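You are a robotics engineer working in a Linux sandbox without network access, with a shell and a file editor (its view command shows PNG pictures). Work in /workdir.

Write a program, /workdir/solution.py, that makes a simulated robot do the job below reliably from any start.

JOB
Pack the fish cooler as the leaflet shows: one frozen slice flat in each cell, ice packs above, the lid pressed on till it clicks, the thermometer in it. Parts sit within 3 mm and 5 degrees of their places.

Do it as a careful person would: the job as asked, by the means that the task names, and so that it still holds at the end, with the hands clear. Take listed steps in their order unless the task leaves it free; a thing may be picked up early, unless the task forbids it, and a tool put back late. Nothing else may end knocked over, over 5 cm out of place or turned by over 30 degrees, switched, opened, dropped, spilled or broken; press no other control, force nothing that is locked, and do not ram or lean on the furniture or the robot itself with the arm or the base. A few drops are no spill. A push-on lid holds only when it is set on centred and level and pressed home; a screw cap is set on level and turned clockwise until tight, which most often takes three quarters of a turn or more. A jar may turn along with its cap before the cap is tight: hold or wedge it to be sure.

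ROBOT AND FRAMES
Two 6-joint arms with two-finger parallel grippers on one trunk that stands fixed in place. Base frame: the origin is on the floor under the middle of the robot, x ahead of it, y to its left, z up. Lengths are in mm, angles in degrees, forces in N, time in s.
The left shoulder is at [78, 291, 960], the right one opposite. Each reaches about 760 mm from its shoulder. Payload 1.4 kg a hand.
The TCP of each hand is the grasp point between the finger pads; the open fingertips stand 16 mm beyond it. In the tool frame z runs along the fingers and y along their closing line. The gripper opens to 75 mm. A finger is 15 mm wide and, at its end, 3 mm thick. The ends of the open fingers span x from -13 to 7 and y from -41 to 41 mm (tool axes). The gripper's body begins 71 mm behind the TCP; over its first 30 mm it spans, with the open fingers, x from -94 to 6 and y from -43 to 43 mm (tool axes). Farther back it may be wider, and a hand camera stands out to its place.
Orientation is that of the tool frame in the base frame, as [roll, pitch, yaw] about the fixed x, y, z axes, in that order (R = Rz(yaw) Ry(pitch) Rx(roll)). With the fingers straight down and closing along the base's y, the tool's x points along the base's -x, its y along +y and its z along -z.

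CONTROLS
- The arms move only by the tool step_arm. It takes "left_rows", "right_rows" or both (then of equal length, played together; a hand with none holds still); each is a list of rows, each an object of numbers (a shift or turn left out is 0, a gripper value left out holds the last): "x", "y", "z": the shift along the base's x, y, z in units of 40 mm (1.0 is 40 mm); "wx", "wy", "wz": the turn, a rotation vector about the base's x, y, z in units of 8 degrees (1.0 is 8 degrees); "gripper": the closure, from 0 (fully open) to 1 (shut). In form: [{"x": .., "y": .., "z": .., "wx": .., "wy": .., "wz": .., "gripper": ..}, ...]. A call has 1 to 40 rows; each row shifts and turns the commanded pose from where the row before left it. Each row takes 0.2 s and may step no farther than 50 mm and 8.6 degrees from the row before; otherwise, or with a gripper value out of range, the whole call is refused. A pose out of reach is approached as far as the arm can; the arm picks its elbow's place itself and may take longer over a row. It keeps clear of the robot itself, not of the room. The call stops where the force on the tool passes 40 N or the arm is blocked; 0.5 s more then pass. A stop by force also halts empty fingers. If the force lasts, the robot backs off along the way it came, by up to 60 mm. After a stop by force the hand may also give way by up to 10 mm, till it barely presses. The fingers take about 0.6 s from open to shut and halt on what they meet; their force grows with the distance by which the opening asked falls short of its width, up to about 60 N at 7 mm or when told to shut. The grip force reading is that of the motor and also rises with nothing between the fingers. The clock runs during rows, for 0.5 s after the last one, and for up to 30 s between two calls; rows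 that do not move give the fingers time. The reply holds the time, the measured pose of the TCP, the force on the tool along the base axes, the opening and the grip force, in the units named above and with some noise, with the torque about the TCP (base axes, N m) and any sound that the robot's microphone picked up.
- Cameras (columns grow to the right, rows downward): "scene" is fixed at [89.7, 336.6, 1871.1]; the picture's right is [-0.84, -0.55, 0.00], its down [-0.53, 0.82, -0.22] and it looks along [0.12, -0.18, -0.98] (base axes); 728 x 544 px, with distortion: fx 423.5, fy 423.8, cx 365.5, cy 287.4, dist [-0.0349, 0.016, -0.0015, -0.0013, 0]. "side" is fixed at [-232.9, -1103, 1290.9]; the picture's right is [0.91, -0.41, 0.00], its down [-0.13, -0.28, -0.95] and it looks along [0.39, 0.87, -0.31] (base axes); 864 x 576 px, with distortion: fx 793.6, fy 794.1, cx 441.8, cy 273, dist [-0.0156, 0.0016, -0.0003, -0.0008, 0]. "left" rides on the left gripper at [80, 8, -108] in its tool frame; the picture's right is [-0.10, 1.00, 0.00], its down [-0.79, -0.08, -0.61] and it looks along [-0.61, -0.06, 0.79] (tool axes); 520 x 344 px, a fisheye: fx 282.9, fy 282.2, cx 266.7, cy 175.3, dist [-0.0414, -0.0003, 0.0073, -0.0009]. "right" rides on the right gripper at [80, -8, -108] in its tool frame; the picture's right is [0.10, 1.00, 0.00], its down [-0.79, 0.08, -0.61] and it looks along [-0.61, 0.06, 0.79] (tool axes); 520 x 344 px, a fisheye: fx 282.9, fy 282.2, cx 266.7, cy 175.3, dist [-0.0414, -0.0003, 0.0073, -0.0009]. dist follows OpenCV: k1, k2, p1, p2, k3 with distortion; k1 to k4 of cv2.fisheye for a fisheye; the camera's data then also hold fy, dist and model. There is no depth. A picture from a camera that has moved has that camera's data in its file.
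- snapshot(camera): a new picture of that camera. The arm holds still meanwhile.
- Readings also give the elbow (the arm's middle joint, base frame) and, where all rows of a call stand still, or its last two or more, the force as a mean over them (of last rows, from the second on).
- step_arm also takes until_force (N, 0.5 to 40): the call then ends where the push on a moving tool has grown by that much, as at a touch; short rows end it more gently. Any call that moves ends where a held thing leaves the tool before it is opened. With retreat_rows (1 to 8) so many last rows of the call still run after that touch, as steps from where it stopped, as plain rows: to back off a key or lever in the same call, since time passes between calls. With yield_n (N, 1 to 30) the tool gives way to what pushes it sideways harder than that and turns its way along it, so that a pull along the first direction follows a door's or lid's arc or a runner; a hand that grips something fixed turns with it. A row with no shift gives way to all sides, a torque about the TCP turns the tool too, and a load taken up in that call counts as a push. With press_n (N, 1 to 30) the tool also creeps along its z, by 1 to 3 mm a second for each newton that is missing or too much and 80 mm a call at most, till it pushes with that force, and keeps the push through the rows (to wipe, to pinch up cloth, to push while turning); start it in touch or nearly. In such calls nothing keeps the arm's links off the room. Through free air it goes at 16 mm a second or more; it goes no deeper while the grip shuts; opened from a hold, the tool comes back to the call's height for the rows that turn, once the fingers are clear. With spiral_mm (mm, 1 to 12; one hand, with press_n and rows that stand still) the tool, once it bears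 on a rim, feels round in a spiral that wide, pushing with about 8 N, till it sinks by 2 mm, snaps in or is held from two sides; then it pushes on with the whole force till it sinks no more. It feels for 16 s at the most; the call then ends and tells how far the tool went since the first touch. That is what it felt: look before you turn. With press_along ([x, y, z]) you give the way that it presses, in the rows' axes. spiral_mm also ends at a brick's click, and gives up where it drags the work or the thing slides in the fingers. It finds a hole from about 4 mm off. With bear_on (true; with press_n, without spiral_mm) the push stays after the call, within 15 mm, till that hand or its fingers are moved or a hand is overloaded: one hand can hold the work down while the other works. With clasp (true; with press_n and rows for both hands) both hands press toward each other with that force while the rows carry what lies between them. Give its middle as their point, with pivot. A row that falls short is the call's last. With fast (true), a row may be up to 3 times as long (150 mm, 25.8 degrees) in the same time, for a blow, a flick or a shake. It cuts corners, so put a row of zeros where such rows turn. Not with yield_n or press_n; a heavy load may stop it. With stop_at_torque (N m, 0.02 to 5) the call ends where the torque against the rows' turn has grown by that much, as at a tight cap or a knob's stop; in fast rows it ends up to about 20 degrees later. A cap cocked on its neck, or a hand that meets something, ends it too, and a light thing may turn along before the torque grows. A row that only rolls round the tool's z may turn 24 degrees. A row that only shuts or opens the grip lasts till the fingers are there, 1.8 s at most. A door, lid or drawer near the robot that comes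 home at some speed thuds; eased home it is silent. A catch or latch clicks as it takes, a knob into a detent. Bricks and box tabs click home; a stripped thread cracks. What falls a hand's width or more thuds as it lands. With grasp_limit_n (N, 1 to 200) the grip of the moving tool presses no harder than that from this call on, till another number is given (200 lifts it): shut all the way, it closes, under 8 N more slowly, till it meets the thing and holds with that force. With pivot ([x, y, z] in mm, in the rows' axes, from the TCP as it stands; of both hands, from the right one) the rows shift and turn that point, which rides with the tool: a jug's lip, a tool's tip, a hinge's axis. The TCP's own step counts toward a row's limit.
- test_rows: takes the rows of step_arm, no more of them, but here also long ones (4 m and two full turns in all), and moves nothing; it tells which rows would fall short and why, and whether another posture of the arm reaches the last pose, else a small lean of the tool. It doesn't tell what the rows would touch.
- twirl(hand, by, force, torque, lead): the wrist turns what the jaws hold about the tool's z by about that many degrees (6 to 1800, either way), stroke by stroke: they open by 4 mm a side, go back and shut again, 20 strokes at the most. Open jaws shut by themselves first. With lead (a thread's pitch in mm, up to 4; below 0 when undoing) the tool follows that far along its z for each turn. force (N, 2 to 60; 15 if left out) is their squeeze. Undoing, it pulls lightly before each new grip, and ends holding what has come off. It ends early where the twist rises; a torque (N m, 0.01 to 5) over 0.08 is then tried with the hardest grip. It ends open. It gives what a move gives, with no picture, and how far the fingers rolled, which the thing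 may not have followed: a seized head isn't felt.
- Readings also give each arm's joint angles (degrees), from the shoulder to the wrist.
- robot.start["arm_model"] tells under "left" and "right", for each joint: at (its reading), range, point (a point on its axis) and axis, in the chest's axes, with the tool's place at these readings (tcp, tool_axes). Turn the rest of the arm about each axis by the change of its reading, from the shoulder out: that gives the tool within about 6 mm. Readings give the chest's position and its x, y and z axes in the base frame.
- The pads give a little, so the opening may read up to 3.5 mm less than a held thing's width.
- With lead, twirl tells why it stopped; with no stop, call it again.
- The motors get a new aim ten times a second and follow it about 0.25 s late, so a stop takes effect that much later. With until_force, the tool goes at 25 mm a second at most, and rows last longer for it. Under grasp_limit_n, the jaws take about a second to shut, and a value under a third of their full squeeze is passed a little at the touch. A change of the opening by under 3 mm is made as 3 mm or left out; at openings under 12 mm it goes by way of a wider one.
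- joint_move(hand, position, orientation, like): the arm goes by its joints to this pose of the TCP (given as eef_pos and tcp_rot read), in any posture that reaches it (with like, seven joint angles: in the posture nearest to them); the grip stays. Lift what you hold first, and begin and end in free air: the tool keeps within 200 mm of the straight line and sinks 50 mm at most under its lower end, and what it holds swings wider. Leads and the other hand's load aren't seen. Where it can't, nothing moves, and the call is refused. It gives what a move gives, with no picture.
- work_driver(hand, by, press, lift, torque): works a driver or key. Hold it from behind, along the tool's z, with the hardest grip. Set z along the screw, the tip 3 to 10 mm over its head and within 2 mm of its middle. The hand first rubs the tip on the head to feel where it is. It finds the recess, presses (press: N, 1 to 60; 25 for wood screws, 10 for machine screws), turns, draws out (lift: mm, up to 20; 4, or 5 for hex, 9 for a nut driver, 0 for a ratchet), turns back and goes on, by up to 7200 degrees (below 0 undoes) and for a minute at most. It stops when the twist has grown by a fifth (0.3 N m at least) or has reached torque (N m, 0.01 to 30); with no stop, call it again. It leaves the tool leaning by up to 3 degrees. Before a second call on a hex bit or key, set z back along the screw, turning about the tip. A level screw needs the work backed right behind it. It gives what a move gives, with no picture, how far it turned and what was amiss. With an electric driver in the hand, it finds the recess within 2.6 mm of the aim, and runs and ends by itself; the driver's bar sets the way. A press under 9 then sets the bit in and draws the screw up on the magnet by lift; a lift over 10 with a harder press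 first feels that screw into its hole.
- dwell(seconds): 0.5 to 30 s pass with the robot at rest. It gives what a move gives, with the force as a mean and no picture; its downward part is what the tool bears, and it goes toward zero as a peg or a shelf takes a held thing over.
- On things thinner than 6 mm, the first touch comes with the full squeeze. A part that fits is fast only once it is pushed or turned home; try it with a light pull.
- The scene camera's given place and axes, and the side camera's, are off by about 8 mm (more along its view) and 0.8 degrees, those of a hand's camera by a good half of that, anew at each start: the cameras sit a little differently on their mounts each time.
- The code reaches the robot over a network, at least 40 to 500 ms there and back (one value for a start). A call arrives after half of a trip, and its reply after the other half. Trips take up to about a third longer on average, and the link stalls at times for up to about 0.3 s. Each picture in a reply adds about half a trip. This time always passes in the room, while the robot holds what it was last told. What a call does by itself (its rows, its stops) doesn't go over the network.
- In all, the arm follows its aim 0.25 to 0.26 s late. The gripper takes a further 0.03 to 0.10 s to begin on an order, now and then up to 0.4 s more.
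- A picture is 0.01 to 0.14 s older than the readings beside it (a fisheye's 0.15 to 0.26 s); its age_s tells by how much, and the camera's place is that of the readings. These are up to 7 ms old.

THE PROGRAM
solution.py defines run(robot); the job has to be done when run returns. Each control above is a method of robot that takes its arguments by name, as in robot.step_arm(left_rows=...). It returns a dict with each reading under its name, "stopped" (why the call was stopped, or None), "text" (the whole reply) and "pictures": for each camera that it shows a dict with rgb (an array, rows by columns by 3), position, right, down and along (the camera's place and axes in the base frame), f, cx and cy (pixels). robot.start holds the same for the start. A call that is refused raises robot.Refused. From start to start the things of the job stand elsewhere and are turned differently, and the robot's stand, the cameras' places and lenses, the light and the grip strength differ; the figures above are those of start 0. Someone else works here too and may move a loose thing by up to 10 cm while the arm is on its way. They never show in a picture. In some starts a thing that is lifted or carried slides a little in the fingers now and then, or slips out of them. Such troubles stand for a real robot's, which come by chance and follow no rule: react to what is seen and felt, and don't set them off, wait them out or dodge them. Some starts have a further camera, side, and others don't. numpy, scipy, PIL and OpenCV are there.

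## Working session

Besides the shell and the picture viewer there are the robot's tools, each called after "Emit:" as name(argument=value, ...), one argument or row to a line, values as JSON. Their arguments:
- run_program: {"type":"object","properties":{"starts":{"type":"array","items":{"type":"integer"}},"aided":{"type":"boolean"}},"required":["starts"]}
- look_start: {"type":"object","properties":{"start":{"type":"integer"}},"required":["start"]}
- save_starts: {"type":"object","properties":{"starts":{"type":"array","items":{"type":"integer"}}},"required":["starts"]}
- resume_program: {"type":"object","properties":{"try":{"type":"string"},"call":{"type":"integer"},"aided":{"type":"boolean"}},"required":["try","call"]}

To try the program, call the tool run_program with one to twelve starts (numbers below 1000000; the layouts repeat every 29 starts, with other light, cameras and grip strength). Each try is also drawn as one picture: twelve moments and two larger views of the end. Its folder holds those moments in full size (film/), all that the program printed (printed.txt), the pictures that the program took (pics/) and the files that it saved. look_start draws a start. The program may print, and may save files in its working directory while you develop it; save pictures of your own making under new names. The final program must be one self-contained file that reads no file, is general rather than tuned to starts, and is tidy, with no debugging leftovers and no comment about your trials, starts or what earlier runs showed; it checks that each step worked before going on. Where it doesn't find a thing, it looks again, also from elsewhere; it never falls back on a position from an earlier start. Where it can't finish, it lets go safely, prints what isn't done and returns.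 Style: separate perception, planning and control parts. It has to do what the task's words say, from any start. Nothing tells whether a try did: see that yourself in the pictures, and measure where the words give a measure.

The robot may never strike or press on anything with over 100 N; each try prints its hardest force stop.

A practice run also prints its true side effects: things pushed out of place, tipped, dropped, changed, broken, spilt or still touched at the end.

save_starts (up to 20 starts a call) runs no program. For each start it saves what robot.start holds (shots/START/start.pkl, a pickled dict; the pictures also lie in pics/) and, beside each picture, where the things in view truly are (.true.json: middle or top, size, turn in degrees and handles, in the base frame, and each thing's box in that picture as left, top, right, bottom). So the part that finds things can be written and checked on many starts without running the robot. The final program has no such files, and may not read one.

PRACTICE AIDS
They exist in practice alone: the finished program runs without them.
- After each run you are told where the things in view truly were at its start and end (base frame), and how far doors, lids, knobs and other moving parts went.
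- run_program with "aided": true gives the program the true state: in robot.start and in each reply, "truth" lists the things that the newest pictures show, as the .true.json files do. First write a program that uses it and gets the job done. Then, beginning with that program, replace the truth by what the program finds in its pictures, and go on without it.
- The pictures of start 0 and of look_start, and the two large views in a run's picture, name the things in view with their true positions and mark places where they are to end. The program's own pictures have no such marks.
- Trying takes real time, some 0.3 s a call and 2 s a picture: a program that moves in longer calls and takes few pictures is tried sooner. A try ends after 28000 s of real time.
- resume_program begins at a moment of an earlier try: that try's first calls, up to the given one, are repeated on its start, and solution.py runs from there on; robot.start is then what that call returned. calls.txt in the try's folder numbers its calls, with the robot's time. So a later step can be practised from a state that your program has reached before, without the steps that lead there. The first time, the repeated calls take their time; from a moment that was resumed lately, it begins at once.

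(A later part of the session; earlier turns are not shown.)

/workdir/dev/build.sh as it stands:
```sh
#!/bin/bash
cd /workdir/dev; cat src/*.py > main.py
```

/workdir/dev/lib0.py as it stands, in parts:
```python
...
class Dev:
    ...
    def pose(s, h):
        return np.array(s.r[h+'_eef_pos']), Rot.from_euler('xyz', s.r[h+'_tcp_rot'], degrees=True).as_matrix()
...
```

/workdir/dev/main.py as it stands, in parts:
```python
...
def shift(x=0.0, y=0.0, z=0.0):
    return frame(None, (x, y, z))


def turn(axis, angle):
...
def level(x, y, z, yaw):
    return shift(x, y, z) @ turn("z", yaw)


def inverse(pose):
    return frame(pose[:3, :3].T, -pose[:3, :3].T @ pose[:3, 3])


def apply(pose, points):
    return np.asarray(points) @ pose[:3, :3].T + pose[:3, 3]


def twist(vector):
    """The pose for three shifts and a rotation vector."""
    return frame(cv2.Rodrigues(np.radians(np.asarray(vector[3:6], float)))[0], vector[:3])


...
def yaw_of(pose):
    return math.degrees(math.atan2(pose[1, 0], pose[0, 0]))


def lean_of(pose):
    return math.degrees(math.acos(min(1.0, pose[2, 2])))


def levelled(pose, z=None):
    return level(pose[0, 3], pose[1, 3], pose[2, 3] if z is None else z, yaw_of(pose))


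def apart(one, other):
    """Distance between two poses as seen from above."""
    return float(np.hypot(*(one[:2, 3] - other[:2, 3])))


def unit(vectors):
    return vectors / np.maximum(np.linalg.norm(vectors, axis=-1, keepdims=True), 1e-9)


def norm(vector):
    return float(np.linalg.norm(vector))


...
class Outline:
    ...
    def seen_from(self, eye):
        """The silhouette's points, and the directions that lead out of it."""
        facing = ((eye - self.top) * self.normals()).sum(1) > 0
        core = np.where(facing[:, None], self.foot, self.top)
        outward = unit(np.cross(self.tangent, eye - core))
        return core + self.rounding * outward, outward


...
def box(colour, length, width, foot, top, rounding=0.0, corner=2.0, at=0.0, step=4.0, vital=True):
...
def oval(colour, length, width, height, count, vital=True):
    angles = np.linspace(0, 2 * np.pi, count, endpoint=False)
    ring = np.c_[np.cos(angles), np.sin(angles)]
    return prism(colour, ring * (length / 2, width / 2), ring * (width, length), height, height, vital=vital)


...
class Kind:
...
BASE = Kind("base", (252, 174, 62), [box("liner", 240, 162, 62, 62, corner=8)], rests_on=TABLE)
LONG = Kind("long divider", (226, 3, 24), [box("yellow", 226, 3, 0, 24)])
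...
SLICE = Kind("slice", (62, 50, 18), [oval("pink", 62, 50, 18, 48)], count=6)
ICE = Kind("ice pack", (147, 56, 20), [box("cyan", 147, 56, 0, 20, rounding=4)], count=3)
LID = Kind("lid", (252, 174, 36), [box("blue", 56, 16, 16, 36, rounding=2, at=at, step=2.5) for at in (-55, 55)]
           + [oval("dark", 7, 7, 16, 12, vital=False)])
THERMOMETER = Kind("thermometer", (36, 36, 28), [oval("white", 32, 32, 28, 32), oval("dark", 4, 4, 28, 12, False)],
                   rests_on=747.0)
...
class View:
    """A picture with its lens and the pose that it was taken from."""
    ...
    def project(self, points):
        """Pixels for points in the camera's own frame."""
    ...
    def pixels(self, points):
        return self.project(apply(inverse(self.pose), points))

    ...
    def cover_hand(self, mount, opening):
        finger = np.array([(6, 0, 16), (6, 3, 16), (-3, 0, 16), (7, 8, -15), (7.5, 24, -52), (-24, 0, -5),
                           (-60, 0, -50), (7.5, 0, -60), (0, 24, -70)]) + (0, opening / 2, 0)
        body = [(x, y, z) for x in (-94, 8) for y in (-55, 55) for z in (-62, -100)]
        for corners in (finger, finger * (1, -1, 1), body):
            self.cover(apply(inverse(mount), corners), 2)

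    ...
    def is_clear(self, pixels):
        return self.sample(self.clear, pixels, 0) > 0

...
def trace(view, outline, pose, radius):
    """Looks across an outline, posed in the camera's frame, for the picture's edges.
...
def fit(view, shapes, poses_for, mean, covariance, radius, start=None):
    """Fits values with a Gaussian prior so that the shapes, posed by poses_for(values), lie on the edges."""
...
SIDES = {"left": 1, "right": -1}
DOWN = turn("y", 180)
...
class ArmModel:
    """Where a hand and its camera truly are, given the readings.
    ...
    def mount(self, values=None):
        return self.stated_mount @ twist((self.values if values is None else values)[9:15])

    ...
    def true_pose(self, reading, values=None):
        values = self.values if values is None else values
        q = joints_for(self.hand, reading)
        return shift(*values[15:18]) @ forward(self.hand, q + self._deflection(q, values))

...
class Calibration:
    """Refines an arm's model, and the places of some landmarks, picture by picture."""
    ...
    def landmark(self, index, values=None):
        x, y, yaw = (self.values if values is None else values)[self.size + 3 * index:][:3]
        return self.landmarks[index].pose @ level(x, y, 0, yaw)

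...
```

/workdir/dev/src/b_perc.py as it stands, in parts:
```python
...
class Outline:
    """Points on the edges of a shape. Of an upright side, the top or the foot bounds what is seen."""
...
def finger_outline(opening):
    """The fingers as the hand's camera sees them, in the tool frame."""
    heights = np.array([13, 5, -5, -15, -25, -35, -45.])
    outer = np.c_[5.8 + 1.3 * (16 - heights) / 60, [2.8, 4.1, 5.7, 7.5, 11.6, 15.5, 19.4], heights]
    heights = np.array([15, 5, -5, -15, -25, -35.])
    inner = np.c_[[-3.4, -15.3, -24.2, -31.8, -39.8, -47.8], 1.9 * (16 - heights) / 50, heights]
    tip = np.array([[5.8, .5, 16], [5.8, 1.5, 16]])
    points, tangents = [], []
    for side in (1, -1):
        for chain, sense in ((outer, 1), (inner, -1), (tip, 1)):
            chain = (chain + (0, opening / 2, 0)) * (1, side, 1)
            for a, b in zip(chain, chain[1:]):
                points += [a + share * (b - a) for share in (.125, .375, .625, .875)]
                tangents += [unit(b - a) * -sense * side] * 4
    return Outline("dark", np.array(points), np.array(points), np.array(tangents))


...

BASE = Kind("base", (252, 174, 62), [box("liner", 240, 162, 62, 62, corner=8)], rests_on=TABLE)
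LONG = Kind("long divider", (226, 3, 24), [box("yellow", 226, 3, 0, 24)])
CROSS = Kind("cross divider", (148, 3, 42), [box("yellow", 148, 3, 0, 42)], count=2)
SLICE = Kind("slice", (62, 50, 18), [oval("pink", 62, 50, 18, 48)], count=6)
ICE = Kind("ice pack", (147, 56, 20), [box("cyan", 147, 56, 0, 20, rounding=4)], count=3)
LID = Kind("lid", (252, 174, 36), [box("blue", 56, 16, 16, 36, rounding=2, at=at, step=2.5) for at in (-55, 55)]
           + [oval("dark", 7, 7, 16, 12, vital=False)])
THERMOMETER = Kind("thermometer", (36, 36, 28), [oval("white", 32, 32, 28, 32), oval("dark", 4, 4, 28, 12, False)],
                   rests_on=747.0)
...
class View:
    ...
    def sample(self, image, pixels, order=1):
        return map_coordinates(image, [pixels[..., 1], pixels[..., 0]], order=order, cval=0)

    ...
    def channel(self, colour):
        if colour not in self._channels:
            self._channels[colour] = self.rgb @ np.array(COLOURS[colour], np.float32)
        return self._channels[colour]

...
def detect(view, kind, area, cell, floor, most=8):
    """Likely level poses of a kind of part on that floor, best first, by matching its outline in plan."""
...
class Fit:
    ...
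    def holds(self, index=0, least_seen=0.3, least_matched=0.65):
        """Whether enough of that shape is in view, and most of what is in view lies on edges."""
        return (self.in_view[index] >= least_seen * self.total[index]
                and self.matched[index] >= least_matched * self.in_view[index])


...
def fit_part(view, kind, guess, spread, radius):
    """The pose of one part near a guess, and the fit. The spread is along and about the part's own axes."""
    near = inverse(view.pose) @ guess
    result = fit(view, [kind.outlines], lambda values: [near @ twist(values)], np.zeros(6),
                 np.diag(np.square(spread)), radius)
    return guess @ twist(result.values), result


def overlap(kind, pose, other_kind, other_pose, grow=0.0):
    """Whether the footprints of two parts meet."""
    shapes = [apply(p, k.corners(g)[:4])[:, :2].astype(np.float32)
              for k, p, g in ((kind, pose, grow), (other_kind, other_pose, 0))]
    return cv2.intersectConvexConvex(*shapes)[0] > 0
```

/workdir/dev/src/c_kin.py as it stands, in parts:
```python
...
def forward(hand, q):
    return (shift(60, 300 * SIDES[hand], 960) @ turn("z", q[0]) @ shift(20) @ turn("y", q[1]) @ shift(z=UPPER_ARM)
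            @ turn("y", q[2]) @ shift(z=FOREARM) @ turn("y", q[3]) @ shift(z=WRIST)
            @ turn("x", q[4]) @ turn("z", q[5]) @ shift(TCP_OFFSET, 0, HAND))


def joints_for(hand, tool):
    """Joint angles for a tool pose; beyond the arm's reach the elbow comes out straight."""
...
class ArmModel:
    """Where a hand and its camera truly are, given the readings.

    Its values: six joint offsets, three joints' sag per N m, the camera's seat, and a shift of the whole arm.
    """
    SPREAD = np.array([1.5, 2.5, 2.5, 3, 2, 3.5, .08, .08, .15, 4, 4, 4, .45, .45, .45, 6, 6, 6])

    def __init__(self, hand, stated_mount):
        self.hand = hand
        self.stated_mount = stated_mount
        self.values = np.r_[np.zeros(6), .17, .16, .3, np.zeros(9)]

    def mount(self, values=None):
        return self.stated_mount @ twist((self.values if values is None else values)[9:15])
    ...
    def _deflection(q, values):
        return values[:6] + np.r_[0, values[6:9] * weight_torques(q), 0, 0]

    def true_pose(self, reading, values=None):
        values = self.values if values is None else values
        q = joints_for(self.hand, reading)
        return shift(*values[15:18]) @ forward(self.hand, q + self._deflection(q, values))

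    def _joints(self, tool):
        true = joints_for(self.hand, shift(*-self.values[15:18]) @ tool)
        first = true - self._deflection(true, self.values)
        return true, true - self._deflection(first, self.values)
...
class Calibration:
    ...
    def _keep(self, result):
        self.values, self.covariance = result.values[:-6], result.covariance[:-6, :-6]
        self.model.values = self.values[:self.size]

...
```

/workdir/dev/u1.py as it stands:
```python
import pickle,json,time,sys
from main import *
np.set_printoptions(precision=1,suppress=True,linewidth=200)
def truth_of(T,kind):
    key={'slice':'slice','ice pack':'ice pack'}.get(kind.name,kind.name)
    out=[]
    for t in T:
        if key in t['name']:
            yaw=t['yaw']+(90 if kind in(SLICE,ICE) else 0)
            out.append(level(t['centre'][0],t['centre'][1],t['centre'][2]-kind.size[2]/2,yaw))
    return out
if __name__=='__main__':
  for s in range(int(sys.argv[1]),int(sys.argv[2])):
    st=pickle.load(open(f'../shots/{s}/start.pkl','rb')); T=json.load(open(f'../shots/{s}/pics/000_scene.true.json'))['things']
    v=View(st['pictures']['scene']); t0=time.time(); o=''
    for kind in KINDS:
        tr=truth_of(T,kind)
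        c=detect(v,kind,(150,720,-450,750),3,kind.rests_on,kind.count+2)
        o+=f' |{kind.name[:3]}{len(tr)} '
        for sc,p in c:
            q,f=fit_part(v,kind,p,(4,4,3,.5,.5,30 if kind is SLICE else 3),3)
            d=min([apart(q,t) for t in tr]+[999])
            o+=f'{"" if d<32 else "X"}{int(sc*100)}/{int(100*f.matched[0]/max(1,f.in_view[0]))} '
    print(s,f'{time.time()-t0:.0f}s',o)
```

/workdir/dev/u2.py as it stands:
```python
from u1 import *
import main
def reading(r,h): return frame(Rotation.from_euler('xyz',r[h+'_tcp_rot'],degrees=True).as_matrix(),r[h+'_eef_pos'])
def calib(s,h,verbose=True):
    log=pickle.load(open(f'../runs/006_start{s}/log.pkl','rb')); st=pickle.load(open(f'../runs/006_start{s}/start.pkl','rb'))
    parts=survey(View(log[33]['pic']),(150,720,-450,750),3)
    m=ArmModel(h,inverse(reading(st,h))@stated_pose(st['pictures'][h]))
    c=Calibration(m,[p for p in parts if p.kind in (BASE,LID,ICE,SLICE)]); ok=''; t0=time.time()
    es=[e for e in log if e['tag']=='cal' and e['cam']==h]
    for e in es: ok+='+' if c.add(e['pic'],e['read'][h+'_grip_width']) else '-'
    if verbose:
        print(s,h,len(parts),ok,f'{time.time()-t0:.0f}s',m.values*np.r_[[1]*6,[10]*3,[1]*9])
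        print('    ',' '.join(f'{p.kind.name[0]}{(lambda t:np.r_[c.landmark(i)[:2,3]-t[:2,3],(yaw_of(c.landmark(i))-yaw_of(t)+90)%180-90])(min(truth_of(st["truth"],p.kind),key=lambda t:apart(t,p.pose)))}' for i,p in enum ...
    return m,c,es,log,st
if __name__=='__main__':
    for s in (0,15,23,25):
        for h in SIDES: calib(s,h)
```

```bash
cd /workdir/dev; cat > u3.py <<'EOF'
from u2 import *
import os
from scipy.optimize import least_squares
if not os.path.exists('views.pkl'):
    out=[]
    for s in (0,15,23,25):
        for h in SIDES:
            m,c,es,log,st=calib(s,h,False)
            b=c.landmark(0 if h=='left' else 2); t=min(truth_of(st['truth'],c.landmarks[0 if h=='left' else 2].kind),key=lambda t:apart(t,b))
            off=b[:3,3]-t[:3,3]
            sg=SIDES[h]
            print(s,h,[ (m.true_pose(level(x,y*sg,800,0)@DOWN)[:3,3]-off-(x,y*sg,800)).round(0).tolist() for x,y in ((300,300),(420,150),(420,300),(420,0),(300,150))])
            if s==0: es=es+[e for e in pickle.load(open('../runs/005_start0/log.pkl','rb'))[5:17] if e['cam']==h]
            out.append(dict(s=s,h=h,m=m,es=es,truth=st['truth'],off=off,log=log))
    pickle.dump(out,open('views.pkl','wb'))
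    print(np.array([pickle.load(open(f'../shots/{s}/start.pkl','rb'))['pictures']['scene']['position'] for s in range(29)]).round(0).T)
D=pickle.load(open('views.pkl','rb'))
def hview(m,e):
    v=View(e['pic']); v.pose=m.true_pose(v.pose@inverse(m.stated_mount))@m.mount(); v.cover_hand(m.mount(),e['read'][m.hand+'_grip_width']); return v
def shapefit(kind,make,p0,sig,hands,near=330,first=6):
    obs=[]
    for d in D:
        if d['h'] not in hands: continue
        for t in truth_of(d['truth'],kind):
            t=levelled(shift(*d['off'])@t,kind.rests_on)
            for e in d['es']:
                v=hview(d['m'],e)
                if norm(v.pose[:3,3]-t[:3,3])>near or v.is_clear(v.pixels(apply(t,kind.outlines[0].top))).mean()<.6: continue
                obs.append(dict(v=v,t=inverse(v.pose)@t,x=np.zeros(6)))
    obs=obs[:60]; p=np.array(p0,float); S=np.array([3,3,.7,.25,.25,10 if kind in(SLICE,) else 1.])
    for R in (first,4,3,2,2):
        k=Kind('x',kind.size,make(p))
        for o in obs:
            f=fit(o['v'],[k.outlines],lambda x:[o['t']@twist(x)],np.zeros(6),np.diag(S**2),R,o['x']); o['x']=f.values; o['q']=f.matched[0]/max(1,f.in_view[0])
            o['tr']=[trace(o['v'],ol,o['t']@twist(o['x']),R) for ol in k.outlines]
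        def rs(o,ols,x):
            T=o['t']@twist(x); eye=inverse(T)[:3,3]
            return np.concatenate([((o['v'].project(apply(T,ol.seen_from(eye)[0]))-tr[1])*tr[2]).sum(1)[tr[4]] for ol,tr in zip(ols,o['tr'])])
        H=np.diag(1/np.array(sig)**2.); g=H@(p-p0); n=len(p); ols=make(p); olp=[make(p+np.eye(n)[j]*1e-4) for j in range(n)]; allr=[]
        for o in obs:
            r=rs(o,ols,o['x']); w=1/(1+(r/(R/3))**2)/.7**2; allr+=list(r)
            Jx=np.array([(rs(o,ols,o['x']+np.eye(6)[j]*1e-3)-r)/1e-3 for j in range(6)]).T
            Jp=np.array([(rs(o,q,o['x'])-r)/1e-4 for q in olp]).T
            A=Jx.T@(w[:,None]*Jx)+np.diag(S**-2.); B=Jx.T@(w[:,None]*Jp); a=Jx.T@(w*r)+o['x']/S**2
            H=H+Jp.T@(w[:,None]*Jp)-B.T@np.linalg.solve(A,B); g=g+Jp.T@(w*r)-B.T@np.linalg.solve(A,a)
        p=p-np.linalg.solve(H,g)
    print(kind.name,len(obs),np.round(p,2).tolist(),'sd',np.sqrt(np.diag(np.linalg.inv(H))).round(2).tolist(),'res',np.median(np.abs(allr)).round(2),'match',np.percentile([o['q'] for o in obs],[10,50]).round(2).tolist())
if __name__=='__main__':
    shapefit(LID,lambda p:[box('blue',p[0],p[1],p[2],p[3],p[4],at=a*p[5],step=2.47) for a in(-1,1)]+[oval('dark',p[6],p[6],p[2],12,False)],[56,16,16,36,2,55,7],[9,9,9,9,2,9,3],['left'],400,10)
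    shapefit(ICE,lambda p:[box('cyan',p[0],p[1],p[2],p[3],p[4])],[147,56,0,20,4],[3,3,3,3,3],['right'])
    shapefit(SLICE,lambda p:[oval('pink',p[0],p[1],p[2],48)],[62,50,18],[3,3,3],['right'])
    shapefit(THERMOMETER,lambda p:[oval('white',p[0],p[0],p[2],32),oval('dark',p[1],p[1],p[3],12,False)],[32,4,28,28],[3,3,1,1],['left'],400)
    shapefit(LONG,lambda p:[box('yellow',p[0],p[1],p[2],p[3])],[226,3,0,24],[3,3,3,3],['left'],450)
    shapefit(BASE,lambda p:[box('liner',p[0],p[1],p[2],p[2],corner=8)],[240,162,62],[3,3,3],['left'],450)
EOF
python3 u3.py
```

```text
0 left [[-2.0, -0.0, 3.0], [0.0, 6.0, 1.0], [-3.0, 1.0, 2.0], [5.0, 9.0, -1.0], [1.0, 6.0, 3.0]]
0 right [[-3.0, -2.0, 2.0], [-3.0, -3.0, -1.0], [-5.0, -3.0, 1.0], [-3.0, -4.0, -3.0], [-1.0, -2.0, 2.0]]
15 left [[4.0, 0.0, 2.0], [-0.0, -7.0, 1.0], [2.0, -0.0, 1.0], [-4.0, -11.0, -0.0], [0.0, -10.0, 2.0]]
15 right [[-4.0, -1.0, 3.0], [-4.0, -4.0, -1.0], [-6.0, -1.0, 1.0], [-1.0, -7.0, -4.0], [-1.0, -5.0, 2.0]]
23 left [[4.0, 1.0, 1.0], [0.0, -4.0, 0.0], [2.0, 0.0, 1.0], [-3.0, -6.0, -1.0], [1.0, -5.0, 1.0]]
23 right [[-4.0, 0.0, 3.0], [-4.0, 1.0, 0.0], [-5.0, 0.0, 1.0], [-4.0, 2.0, -2.0], [-3.0, 2.0, 2.0]]
25 left [[1.0, -0.0, 2.0], [0.0, -3.0, 1.0], [-0.0, -0.0, 2.0], [0.0, -5.0, 0.0], [1.0, -4.0, 2.0]]
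25 right [[-3.0, -2.0, 3.0], [-4.0, -3.0, 1.0], [-4.0, -3.0, 1.0], [-4.0, -3.0, -1.0], [-4.0, -2.0, 3.0]]
[[  90.  119.  521.   66.  337.  683.  437.  104.  651.    4.  -26.  127.  135.  480.  744.  -12.    8.  161.  246.  709.   63.  -59.  169.   51.  229.   -4.  194.  163.  188.]
 [ 337.  397.   41.  480.  274.  -45.  173.  104.  216.  395.  487.  -94. -208.  -54.   34.    2.  537. -186.  102.  372.  463.  400.   27.  106.  373.  -33. -286. -223.   76.]
 [1871. 1872. 2231. 2176. 1904. 2208. 1903. 1874. 1836. 1861. 2167. 1892. 1868. 1895. 2181. 1844. 2179. 1862. 1926. 2181. 1853. 2208. 1916. 1883. 1858. 1844. 1841. 1860. 1912.]]
lid 12 [54.46, 13.84, 20.89, 38.34, 1.0, 56.33, 5.82] sd [0.33, 0.27, 0.81, 0.77, 0.44, 0.21, 0.17] res 0.16 match [0.92, 0.97]Traceback (most recent call last):
  File "/workdir/dev/u3.py", line 50, in <module>
    shapefit(ICE,lambda p:[box('cyan',p[0],p[1],p[2],p[3],p[4])],[147,56,0,20,4],[3,3,3,3,3],['right'])
    ~~~~~~~~^^^^^^^^^^^^^^^^^^^^^^^^^^^^^^^^^^^^^^^^^^^^^^^^^^^^^^^^^^^^^^^^^^^^^^^^^^^^^^^^^^^^^^^^^^^
  File "/workdir/dev/u3.py", line 43, in shapefit
    Jp=np.array([(rs(o,q,o['x'])-r)/1e-4 for q in olp]).T
                  ~~^^^^^^^^^^^^
  File "/workdir/dev/u3.py", line 38, in rs
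    return np.concatenate([((o['v'].project(apply(T,ol.seen_from(eye)[0]))-tr[1])*tr[2]).sum(1)[tr[4]] for ol,tr in zip(ols,o['tr'])])
                             ~~~~~~~~~~~~~~~~~~~~~~~~~~~~~~~~~~~~~~~~~~~~~^~~~~~
ValueError: operands could not be broadcast together with shapes (86,2) (88,2) 
```

```bash
cd /workdir/dev; python3 - <<'EOF'
s=open('u3.py').read()
s=s.replace("""        k=Kind('x',kind.size,make(p))
""","""        p=p+1e-3; k=Kind('x',kind.size,make(p))
""").replace("box('cyan',p[0],p[1],p[2],p[3],p[4])","box('cyan',p[0],p[1],p[2],p[3],p[4],step=4.013)").replace("    shapefit(LID","    #shapefit(LID")
open('u3.py','w').write(s)
EOF
python3 u3.py
```

```text
ice pack 21 [148.76, 56.53, -0.63, 19.9, 5.22] sd [0.52, 0.27, 1.19, 0.95, 1.39] res 0.08 match [0.89, 0.99]
slice 23 [60.71, 48.86, 18.4] sd [0.24, 0.2, 0.85] res 0.24 match [0.86, 0.96]
thermometer 21 [33.89, 3.53, 29.48, 29.8] sd [0.12, 0.11, 0.45, 0.46] res 0.29 match [0.53, 0.91]
long divider 22 [224.45, 2.58, 3.28, 27.39] sd [0.62, 0.09, 0.67, 0.6] res 0.12 match [0.77, 0.94]
base 39 [239.2, 160.66, 62.68] sd [0.51, 0.35, 0.44] res 0.07 match [1.0, 1.0]
```

```bash
cd /workdir/dev; python3 - <<'EOF'
s=open('src/b_perc.py').read()
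s=s.replace('box("liner", 240, 162, 62, 62, corner=8)','box("liner", 239.2, 160.8, 62, 62, corner=8)')
s=s.replace('oval("pink", 62, 50, 18, 48)','oval("pink", 60.8, 48.9, 18, 48)').replace('box("cyan", 147, 56, 0, 20, rounding=4)','box("cyan", 148.3, 56.4, 0, 20, rounding=5)').replace('Kind("ice pack", (147, 56, 20)','Kind("ice pack", (148, 56, 20)')
s=s.replace('box("blue", 56, 16, 16, 36, rounding=2, at=at, step=2.5) for at in (-55, 55)','box("blue", 54.4, 14, 18, 36, rounding=1, at=at, step=2.5) for at in (-56.3, 56.3)').replace('oval("dark", 7, 7, 16, 12','oval("dark", 5.8, 5.8, 18, 12')
s=s.replace('oval("white", 32, 32, 28, 32), oval("dark", 4, 4,','oval("white", 34, 34, 28, 32), oval("dark", 3.5, 3.5,').replace('box("yellow", 226, 3, 0, 24)','box("yellow", 225.5, 2.7, 0, 24)').replace('box("yellow", 148, 3, 0, 42)','box("yellow", 147.7, 2.7, 0, 42)')
open('src/b_perc.py','w').write(s)
s=open('src/c_kin.py').read()
s=s.replace("""    Its values: six joint offsets, three joints' sag per N m, the camera's seat, and a shift of the whole arm.
""","""    Its values: six joint offsets, three joints' sag per N m, the camera's seat, and the hand's shift at a
    place in the middle of the arm's range.
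""").replace(".45, .45, .45, 6, 6, 6])",".45, .45, .45, 10, 10, 4])")
s=s.replace("""        self.values = np.r_[np.zeros(6), .17, .16, .3, np.zeros(9)]
""","""        self.values = np.r_[np.zeros(6), .14, .15, .3, np.zeros(9)]
        self._middle = shift(420, 300 * SIDES[hand], 800) @ DOWN
""")
s=s.replace("""    def true_pose(self, reading, values=None):
        values = self.values if values is None else values
        q = joints_for(self.hand, reading)
        return shift(*values[15:18]) @ forward(self.hand, q + self._deflection(q, values))

    def _joints(self, tool):
        true = joints_for(self.hand, shift(*-self.values[15:18]) @ tool)
""","""    def _deflected(self, reading, values):
        q = joints_for(self.hand, reading)
        return forward(self.hand, q + self._deflection(q, values))

    def _offset(self, values):
        return values[15:18] + self._middle[:3, 3] - self._deflected(self._middle, values)[:3, 3]

    def adopt(self, values):
        self.values, self.offset = values, self._offset(values)

    def true_pose(self, reading, values=None):
        if values is None:
            return shift(*self.offset) @ self._deflected(reading, self.values)
        return shift(*self._offset(values)) @ self._deflected(reading, values)

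    def _joints(self, tool):
        true = joints_for(self.hand, shift(*-self.offset) @ tool)
""").replace("""        self.values = np.r_[np.zeros(6), .14, .15, .3, np.zeros(9)]
        self._middle = shift(420, 300 * SIDES[hand], 800) @ DOWN
""","""        self._middle = shift(420, 300 * SIDES[hand], 800) @ DOWN
        self.values = np.r_[np.zeros(6), .14, .15, .3, np.zeros(9)]
        self.offset = self._offset(self.values)
""").replace("self.model.values = self.values[:self.size]","self.model.adopt(self.values[:self.size])")
open('src/c_kin.py','w').write(s)
EOF
./build.sh
cat > u4.py <<'EOF'
from u2 import *
sets=[]
for s in (0,15,23,25):
    log=pickle.load(open(f'../runs/006_start{s}/log.pkl','rb'))
    for h,idx in (('left',(8,9,16,17,18,19,20)),('right',(22,23,28,29,30,31,32))):
        vs=[(View(log[i]['pic']),log[i]['read'][h+'_grip_width']) for i in idx if log[i]['read'][h+'_grip_width']>3]
        sets.append(dict(h=h,vs=vs,GC=inverse(reading(log[idx[0]]['read'],h))@vs[0][0].pose,s=s))
print([w for v,w in sets[0]['vs']])
for s in range(1,40):
    if s in (15,23,25): continue
    st=pickle.load(open(f'../shots/{s}/start.pkl','rb'))
    for h in SIDES:
        v=View(st['pictures'][h]); sets.append(dict(h=h,vs=[(v,75.)],GC=inverse(reading(st,h))@v.pose,s=s))
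def model(p,opening):
    heights = np.array([13, 5, -5, -15, -25, -35, -45.])
    outer = np.c_[5.8 + p[14] * (16 - heights) / 60, p[:7], heights]
    heights = np.array([15, 5, -5, -15, -25, -35.])
    inner = np.c_[p[7:13], p[13] * (16 - heights) / 50, heights]
    tip = np.array([[p[15], .5, 16], [p[15], 1.5, 16]])
    points, tangents = [], []
    for side in (1, -1):
        for chain, sense in ((outer, 1), (inner, -1), (tip, -1)):
            chain = (chain + (0, opening / 2, 0)) * (1, side, 1)
            for a, b in zip(chain, chain[1:]):
                points += [a + share * (b - a) for share in (.125, .375, .625, .875)]
                tangents += [unit(b - a) * SG*sense * side] * 4
    return Outline("dark", np.array(points), np.array(points), np.array(tangents))
p0=np.r_[2.8,4.1,5.7,7.5,11.6,15.5,19.4,-3.4,-15.3,-24.2,-31.8,-39.8,-47.8,1.9,1.3,5.8]
SG=-1; o=model(p0,75); P,out=o.seen_from(np.array([80,8,-108.])); print(out[[4,30,45,52,78,93]])
o=finger_outline(75); P,out=o.seen_from(np.array([80,8,-108.])); print(out[[4,30,45]])
EOF
python3 u4.py
```

```text
[75.0, 75.0, 75.0, 19.9, 40.0, 55.9]
[[ 0.6  0.8  0.1]
 [-0.2 -1.   0.1]
 [-0.9  0.  -0.5]
 [ 0.7 -0.7  0.1]
 [-0.2  1.   0.2]
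 [-0.9 -0.  -0.5]]
[[ 0.6  0.8  0.1]
 [-0.2 -1.   0.1]
 [ 0.9 -0.   0.5]]
```

```bash
cd /workdir/dev; sed -i 's/(tip, -1))/(tip, 1))/; /^SG=-1; o=/d; /^o=finger_outline/d' u4.py; cat >> u4.py <<'EOF'
SG=-1; p=p0.copy(); n=len(p); sig=np.r_[4,4,4,.45,.45,.45]
for S in sets: S['x']=np.zeros(6)
def rs(S,ols,x):
    T=inverse(S['GC']@twist(x))
    return np.concatenate([((v.project(apply(T,ols[w].top))-tr[1])*tr[2]).sum(1)[tr[4]] for (v,w),tr in zip(S['vs'],S['tr'])])
W={w for S in sets for v,w in S['vs']}
for R in (18,12,8,5,3,2.5,2,2):
    for it in range(2):
        ols={w:model(p,w) for w in W}; olp=[{w:model(p+np.eye(n)[j]*1e-3,w) for w in W} for j in range(n)]
        H=np.eye(n)*.05; g=np.zeros(n); keep=[]; allr=[]
        for S in sets:
            S['tr']=[trace(v,ols[w],inverse(S['GC']@twist(S['x'])),R) for v,w in S['vs']]
            r=rs(S,ols,S['x']); w=1/(1+(r/max(.5,R/4))**2)/.7**2; allr+=list(r); S['m']=(abs(r)<.9).sum()/96/len(S['vs'])
            Jx=np.array([(rs(S,ols,S['x']+np.eye(6)[j]*1e-3)-r)/1e-3 for j in range(6)]).T
            Jp=np.array([(rs(S,q,S['x'])-r)/1e-3 for q in olp]).T
            A=Jx.T@(w[:,None]*Jx)+np.diag(sig**-2.); B=Jx.T@(w[:,None]*Jp); a=Jx.T@(w*r)+S['x']/sig**2
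            H+=Jp.T@(w[:,None]*Jp)-B.T@np.linalg.solve(A,B); g+=Jp.T@(w*r)-B.T@np.linalg.solve(A,a); keep.append((A,B,a))
        dp=-np.linalg.solve(H,g)*(R<10); p=p+dp
        for S,(A,B,a) in zip(sets,keep): S['x']=S['x']-np.linalg.solve(A,a+B@dp)
print(np.round(p,2).tolist(),np.median(np.abs(allr)),np.percentile([S['m'] for S in sets],[0,10,50]))
X=np.array([S['x'] for S in sets]); print(X.mean(0).round(2).tolist(),X.std(0).round(2).tolist())
for S in sets[:8]: print(S['s'],S['h'],S['x'])
EOF
python3 u4.py
cat > u5.py <<'EOF'
from u2 import *
Calibration.add_fingers=lambda *a:None
for s in (0,15,23,25):
    for h in SIDES:
        m,c,*_=calib(s,h,False); print(s,h,m.values*np.r_[[1]*6,[10]*3,[1]*9],np.sqrt(np.diag(c.covariance))[9:15])
EOF
python3 u5.py
```

```text
[75.0, 75.0, 75.0, 19.9, 40.0, 55.9]
[2.76, 4.2, 5.87, 7.75, 11.91, 15.99, 20.08, -0.56, -14.64, -23.38, -31.08, -39.05, -47.08, 1.88, 0.47, 3.72] 0.10617535561321859 [0.8 0.9 0.9]
[-0.2, 1.11, -2.15, -0.03, 0.17, -0.01] [2.23, 2.96, 5.46, 0.26, 0.23, 0.27]
0 left [-0.5 -5.3 -1.7  0.5  0.6  0.2]
0 right [-0.8  2.  -7.3 -0.4  0.8  0.3]
15 left [ 1.3 -0.9 -4.5  0.2  0.2  0.1]
15 right [-2.1  6.8 -5.9 -0.5  0.7 -0.1]
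23 left [-2.8  1.6 -5.5  0.1  0.3 -0.2]
23 right [ 0.9  1.4 -1.5  0.2  0.4  0.7]
25 left [-1.8 -1.9 -1.1 -0.3  0.4 -0.7]
25 right [ 0.7  6.  -5.4 -0.7 -0.1 -0.3]
0 left [  0.4  -0.2  -0.5   2.3  -0.9   5.4   0.4   1.8   3.9   1.7  -3.9  -4.4   0.2   0.3   0.3   0.7 -10.9  -2.6] [1.1 1.2 1.  0.1 0.3 0.3]
0 right [  0.5  -0.4  -0.8   0.5   1.3  -1.6   0.8   1.    2.3   1.7  -1.7  -4.   -0.3   0.4   0.2   4.7 -19.3   3.9] [1.6 2.  1.8 0.2 0.3 0.4]
15 left [-0.2 -1.4 -0.4 -4.7  0.2 -4.6  1.1  1.5  2.9  0.2 -2.7 -4.  -0.   0.3  0.  -1.2  2.1  0.4] [1.  0.7 0.7 0.1 0.3 0.3]
15 right [-0.2  0.  -0.8  2.5  2.   0.6  0.9  0.9  2.  -0.2  0.5 -2.5 -0.5  0.4  0.3 -8.2 -3.3  5.9] [1.1 1.6 1.1 0.1 0.3 0.3]
23 left [-0.4 -1.6 -0.  -3.  -1.  -0.1  1.1  1.4  3.8 -3.   0.9 -6.3 -0.1  0.   0.2  0.1  3.9 -1. ] [1.  0.7 0.7 0.1 0.3 0.3]
23 right [ 0.3 -0.6  0.4 -1.9  1.2  2.4  0.8  1.4  2.3  0.6 -1.3 -0.5  0.   0.5  0.4 -3.3  1.1  3. ] [1.1 1.6 1.1 0.1 0.3 0.4]
25 left [ 0.1 -1.6  0.2 -2.1 -1.  -3.   1.   1.1  3.2 -1.7 -1.1 -1.3 -0.2 -0.  -0.1 -5.3  9.4 -1.1] [1.  0.7 0.7 0.1 0.3 0.3]
25 right [-0.7 -0.5 -0.8 -0.6 -0.9 -0.2  0.9  1.1  2.1  0.9  0.6 -2.1 -0.6 -0.   0.  -5.3  4.   5.4] [1.1 1.6 1.2 0.1 0.3 0.4]
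```

```bash
cd /workdir/dev; python3 - <<'EOF'
s=open('src/b_perc.py').read()
s=s.replace("5.8 + 1.3 * (16 - heights) / 60, [2.8, 4.1, 5.7, 7.5, 11.6, 15.5, 19.4]","5.8 + (16 - heights) / 130, [2.8, 4.2, 5.9, 7.8, 11.9, 16, 20.1]")
s=s.replace("[-3.4, -15.3, -24.2, -31.8, -39.8, -47.8]","[-.6, -14.6, -23.4, -31.1, -39.1, -47.1]").replace("[[5.8, .5, 16], [5.8, 1.5, 16]]","[[3.7, .5, 16], [3.7, 1.5, 16]]")
s=s.replace('''def overlap(''','''def refit(view, kind, guess, spread, radius, **demands):
    """The pose of a part near a guess, or None where the picture does not bear it out."""
    pose, result = fit_part(view, kind, guess, spread, radius)
    if result.holds(**demands) and result.surprise < 7:
        return along_needle(view, pose) if kind is THERMOMETER else pose
    return None


def along_needle(view, pose):
    """The thermometer's pose, turned so that its x runs along the needle."""
    angles = np.radians(np.arange(360))
    rays = np.c_[np.cos(angles), np.sin(angles), angles * 0][:, None] * np.linspace(3, 9, 10)[:, None] + (0, 0, 28.3)
    light = view.sample(view.channel("white"), view.pixels(apply(pose, rays))).mean(1)
    return pose @ turn("z", np.argmin(sum(np.roll(light, step) for step in range(-4, 5))))


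def search(view, kind, near, span, floor, least_seen=0.3):
    """The poses, nearest first, at which a hand's camera shows such a part on that floor around a place."""
    x, y = near[:2, 3]
    poses = []
    for _, pose in detect(view, kind, (x - span, x + span, y - span, y + span), 2, floor, kind.count + 2):
        spread = (4, 4, 2, .4, .4, 25 if kind is SLICE else .1 if kind is THERMOMETER else 3)
        poses.append(refit(view, kind, aligned(pose, near), spread, 7, least_seen=least_seen))
    return sorted((pose for pose in poses if pose is not None), key=lambda pose: apart(pose, near))


def aligned(pose, like):
    """Of the two poses that a half turn makes alike, the one nearer to another."""
    return pose if pose[:3, 0] @ like[:3, 0] >= 0 else pose @ turn("z", 180)


def overlap(''')
open('src/b_perc.py','w').write(s)
EOF
./build.sh; cat > u6.py <<'EOF'
from u3 import *
d=D[0]; m=d['m']; m=ArmModel('left',m.stated_mount); 
m,c,es,log,st=calib(0,'left')
L=pickle.load(open('../runs/005_start0/log.pkl','rb'))
for i in (9,11,13):
    v=hview(m,L[i])
    for k in (THERMOMETER,LONG,CROSS,LID):
        t=truth_of(st['truth'],k)[0]; t0=time.time()
        print(i,k.name,[np.r_[p[:3,3],yaw_of(p),lean_of(p)].round(1).tolist() for p in search(v,k,t,120,k.rests_on)],round(time.time()-t0,2))
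EOF
python3 u6.py
```

```text
0 left 12 ++-+++-++---+++++ 11s [ 0.5 -0.4 -0.4  1.9 -0.7  5.7  0.4  2.2  4.7 -0.5 -5.2 -1.7  0.5  0.6  0.2  1.3 -9.4  0.9]
     l[-106.5 -348.9   -0.6] i[  5.5 -14.8   0.7] i[  6.1 -16.1   0.8] i[  6.8 -18.4   0.9] s[  3.8 -16.6   0.8] s[  1.8 -18.    6.1] s[  4.5 -19.4   2.7]
9 thermometer [[256.6, 378.6, 747.6, -55.0, 0.1]] 0.06
9 long divider [] 0.1
9 cross divider [[233.9, 518.4, 744.3, -89.4, 0.3]] 0.12
9 lid [] 0.1
11 thermometer [] 0.08
11 long divider [[312.6, 472.1, 746.5, -89.5, 0.6]] 0.13
11 cross divider [[271.9, 517.5, 745.3, -89.3, 0.8]] 0.1
11 lid [[443.2, 471.9, 744.0, -89.9, 0.1]] 0.08
13 thermometer [] 0.08
13 long divider [[317.1, 471.0, 745.6, -89.6, 0.3], [232.8, 557.6, 744.4, -89.1, 0.0]] 0.13
13 cross divider [[276.3, 518.4, 744.8, -89.4, 0.3], [234.7, 518.7, 744.2, -88.9, 0.1], [317.1, 525.1, 744.2, -89.6, 0.0]] 0.11
13 lid [[447.7, 473.3, 744.4, -90.1, 0.1]] 0.09
```

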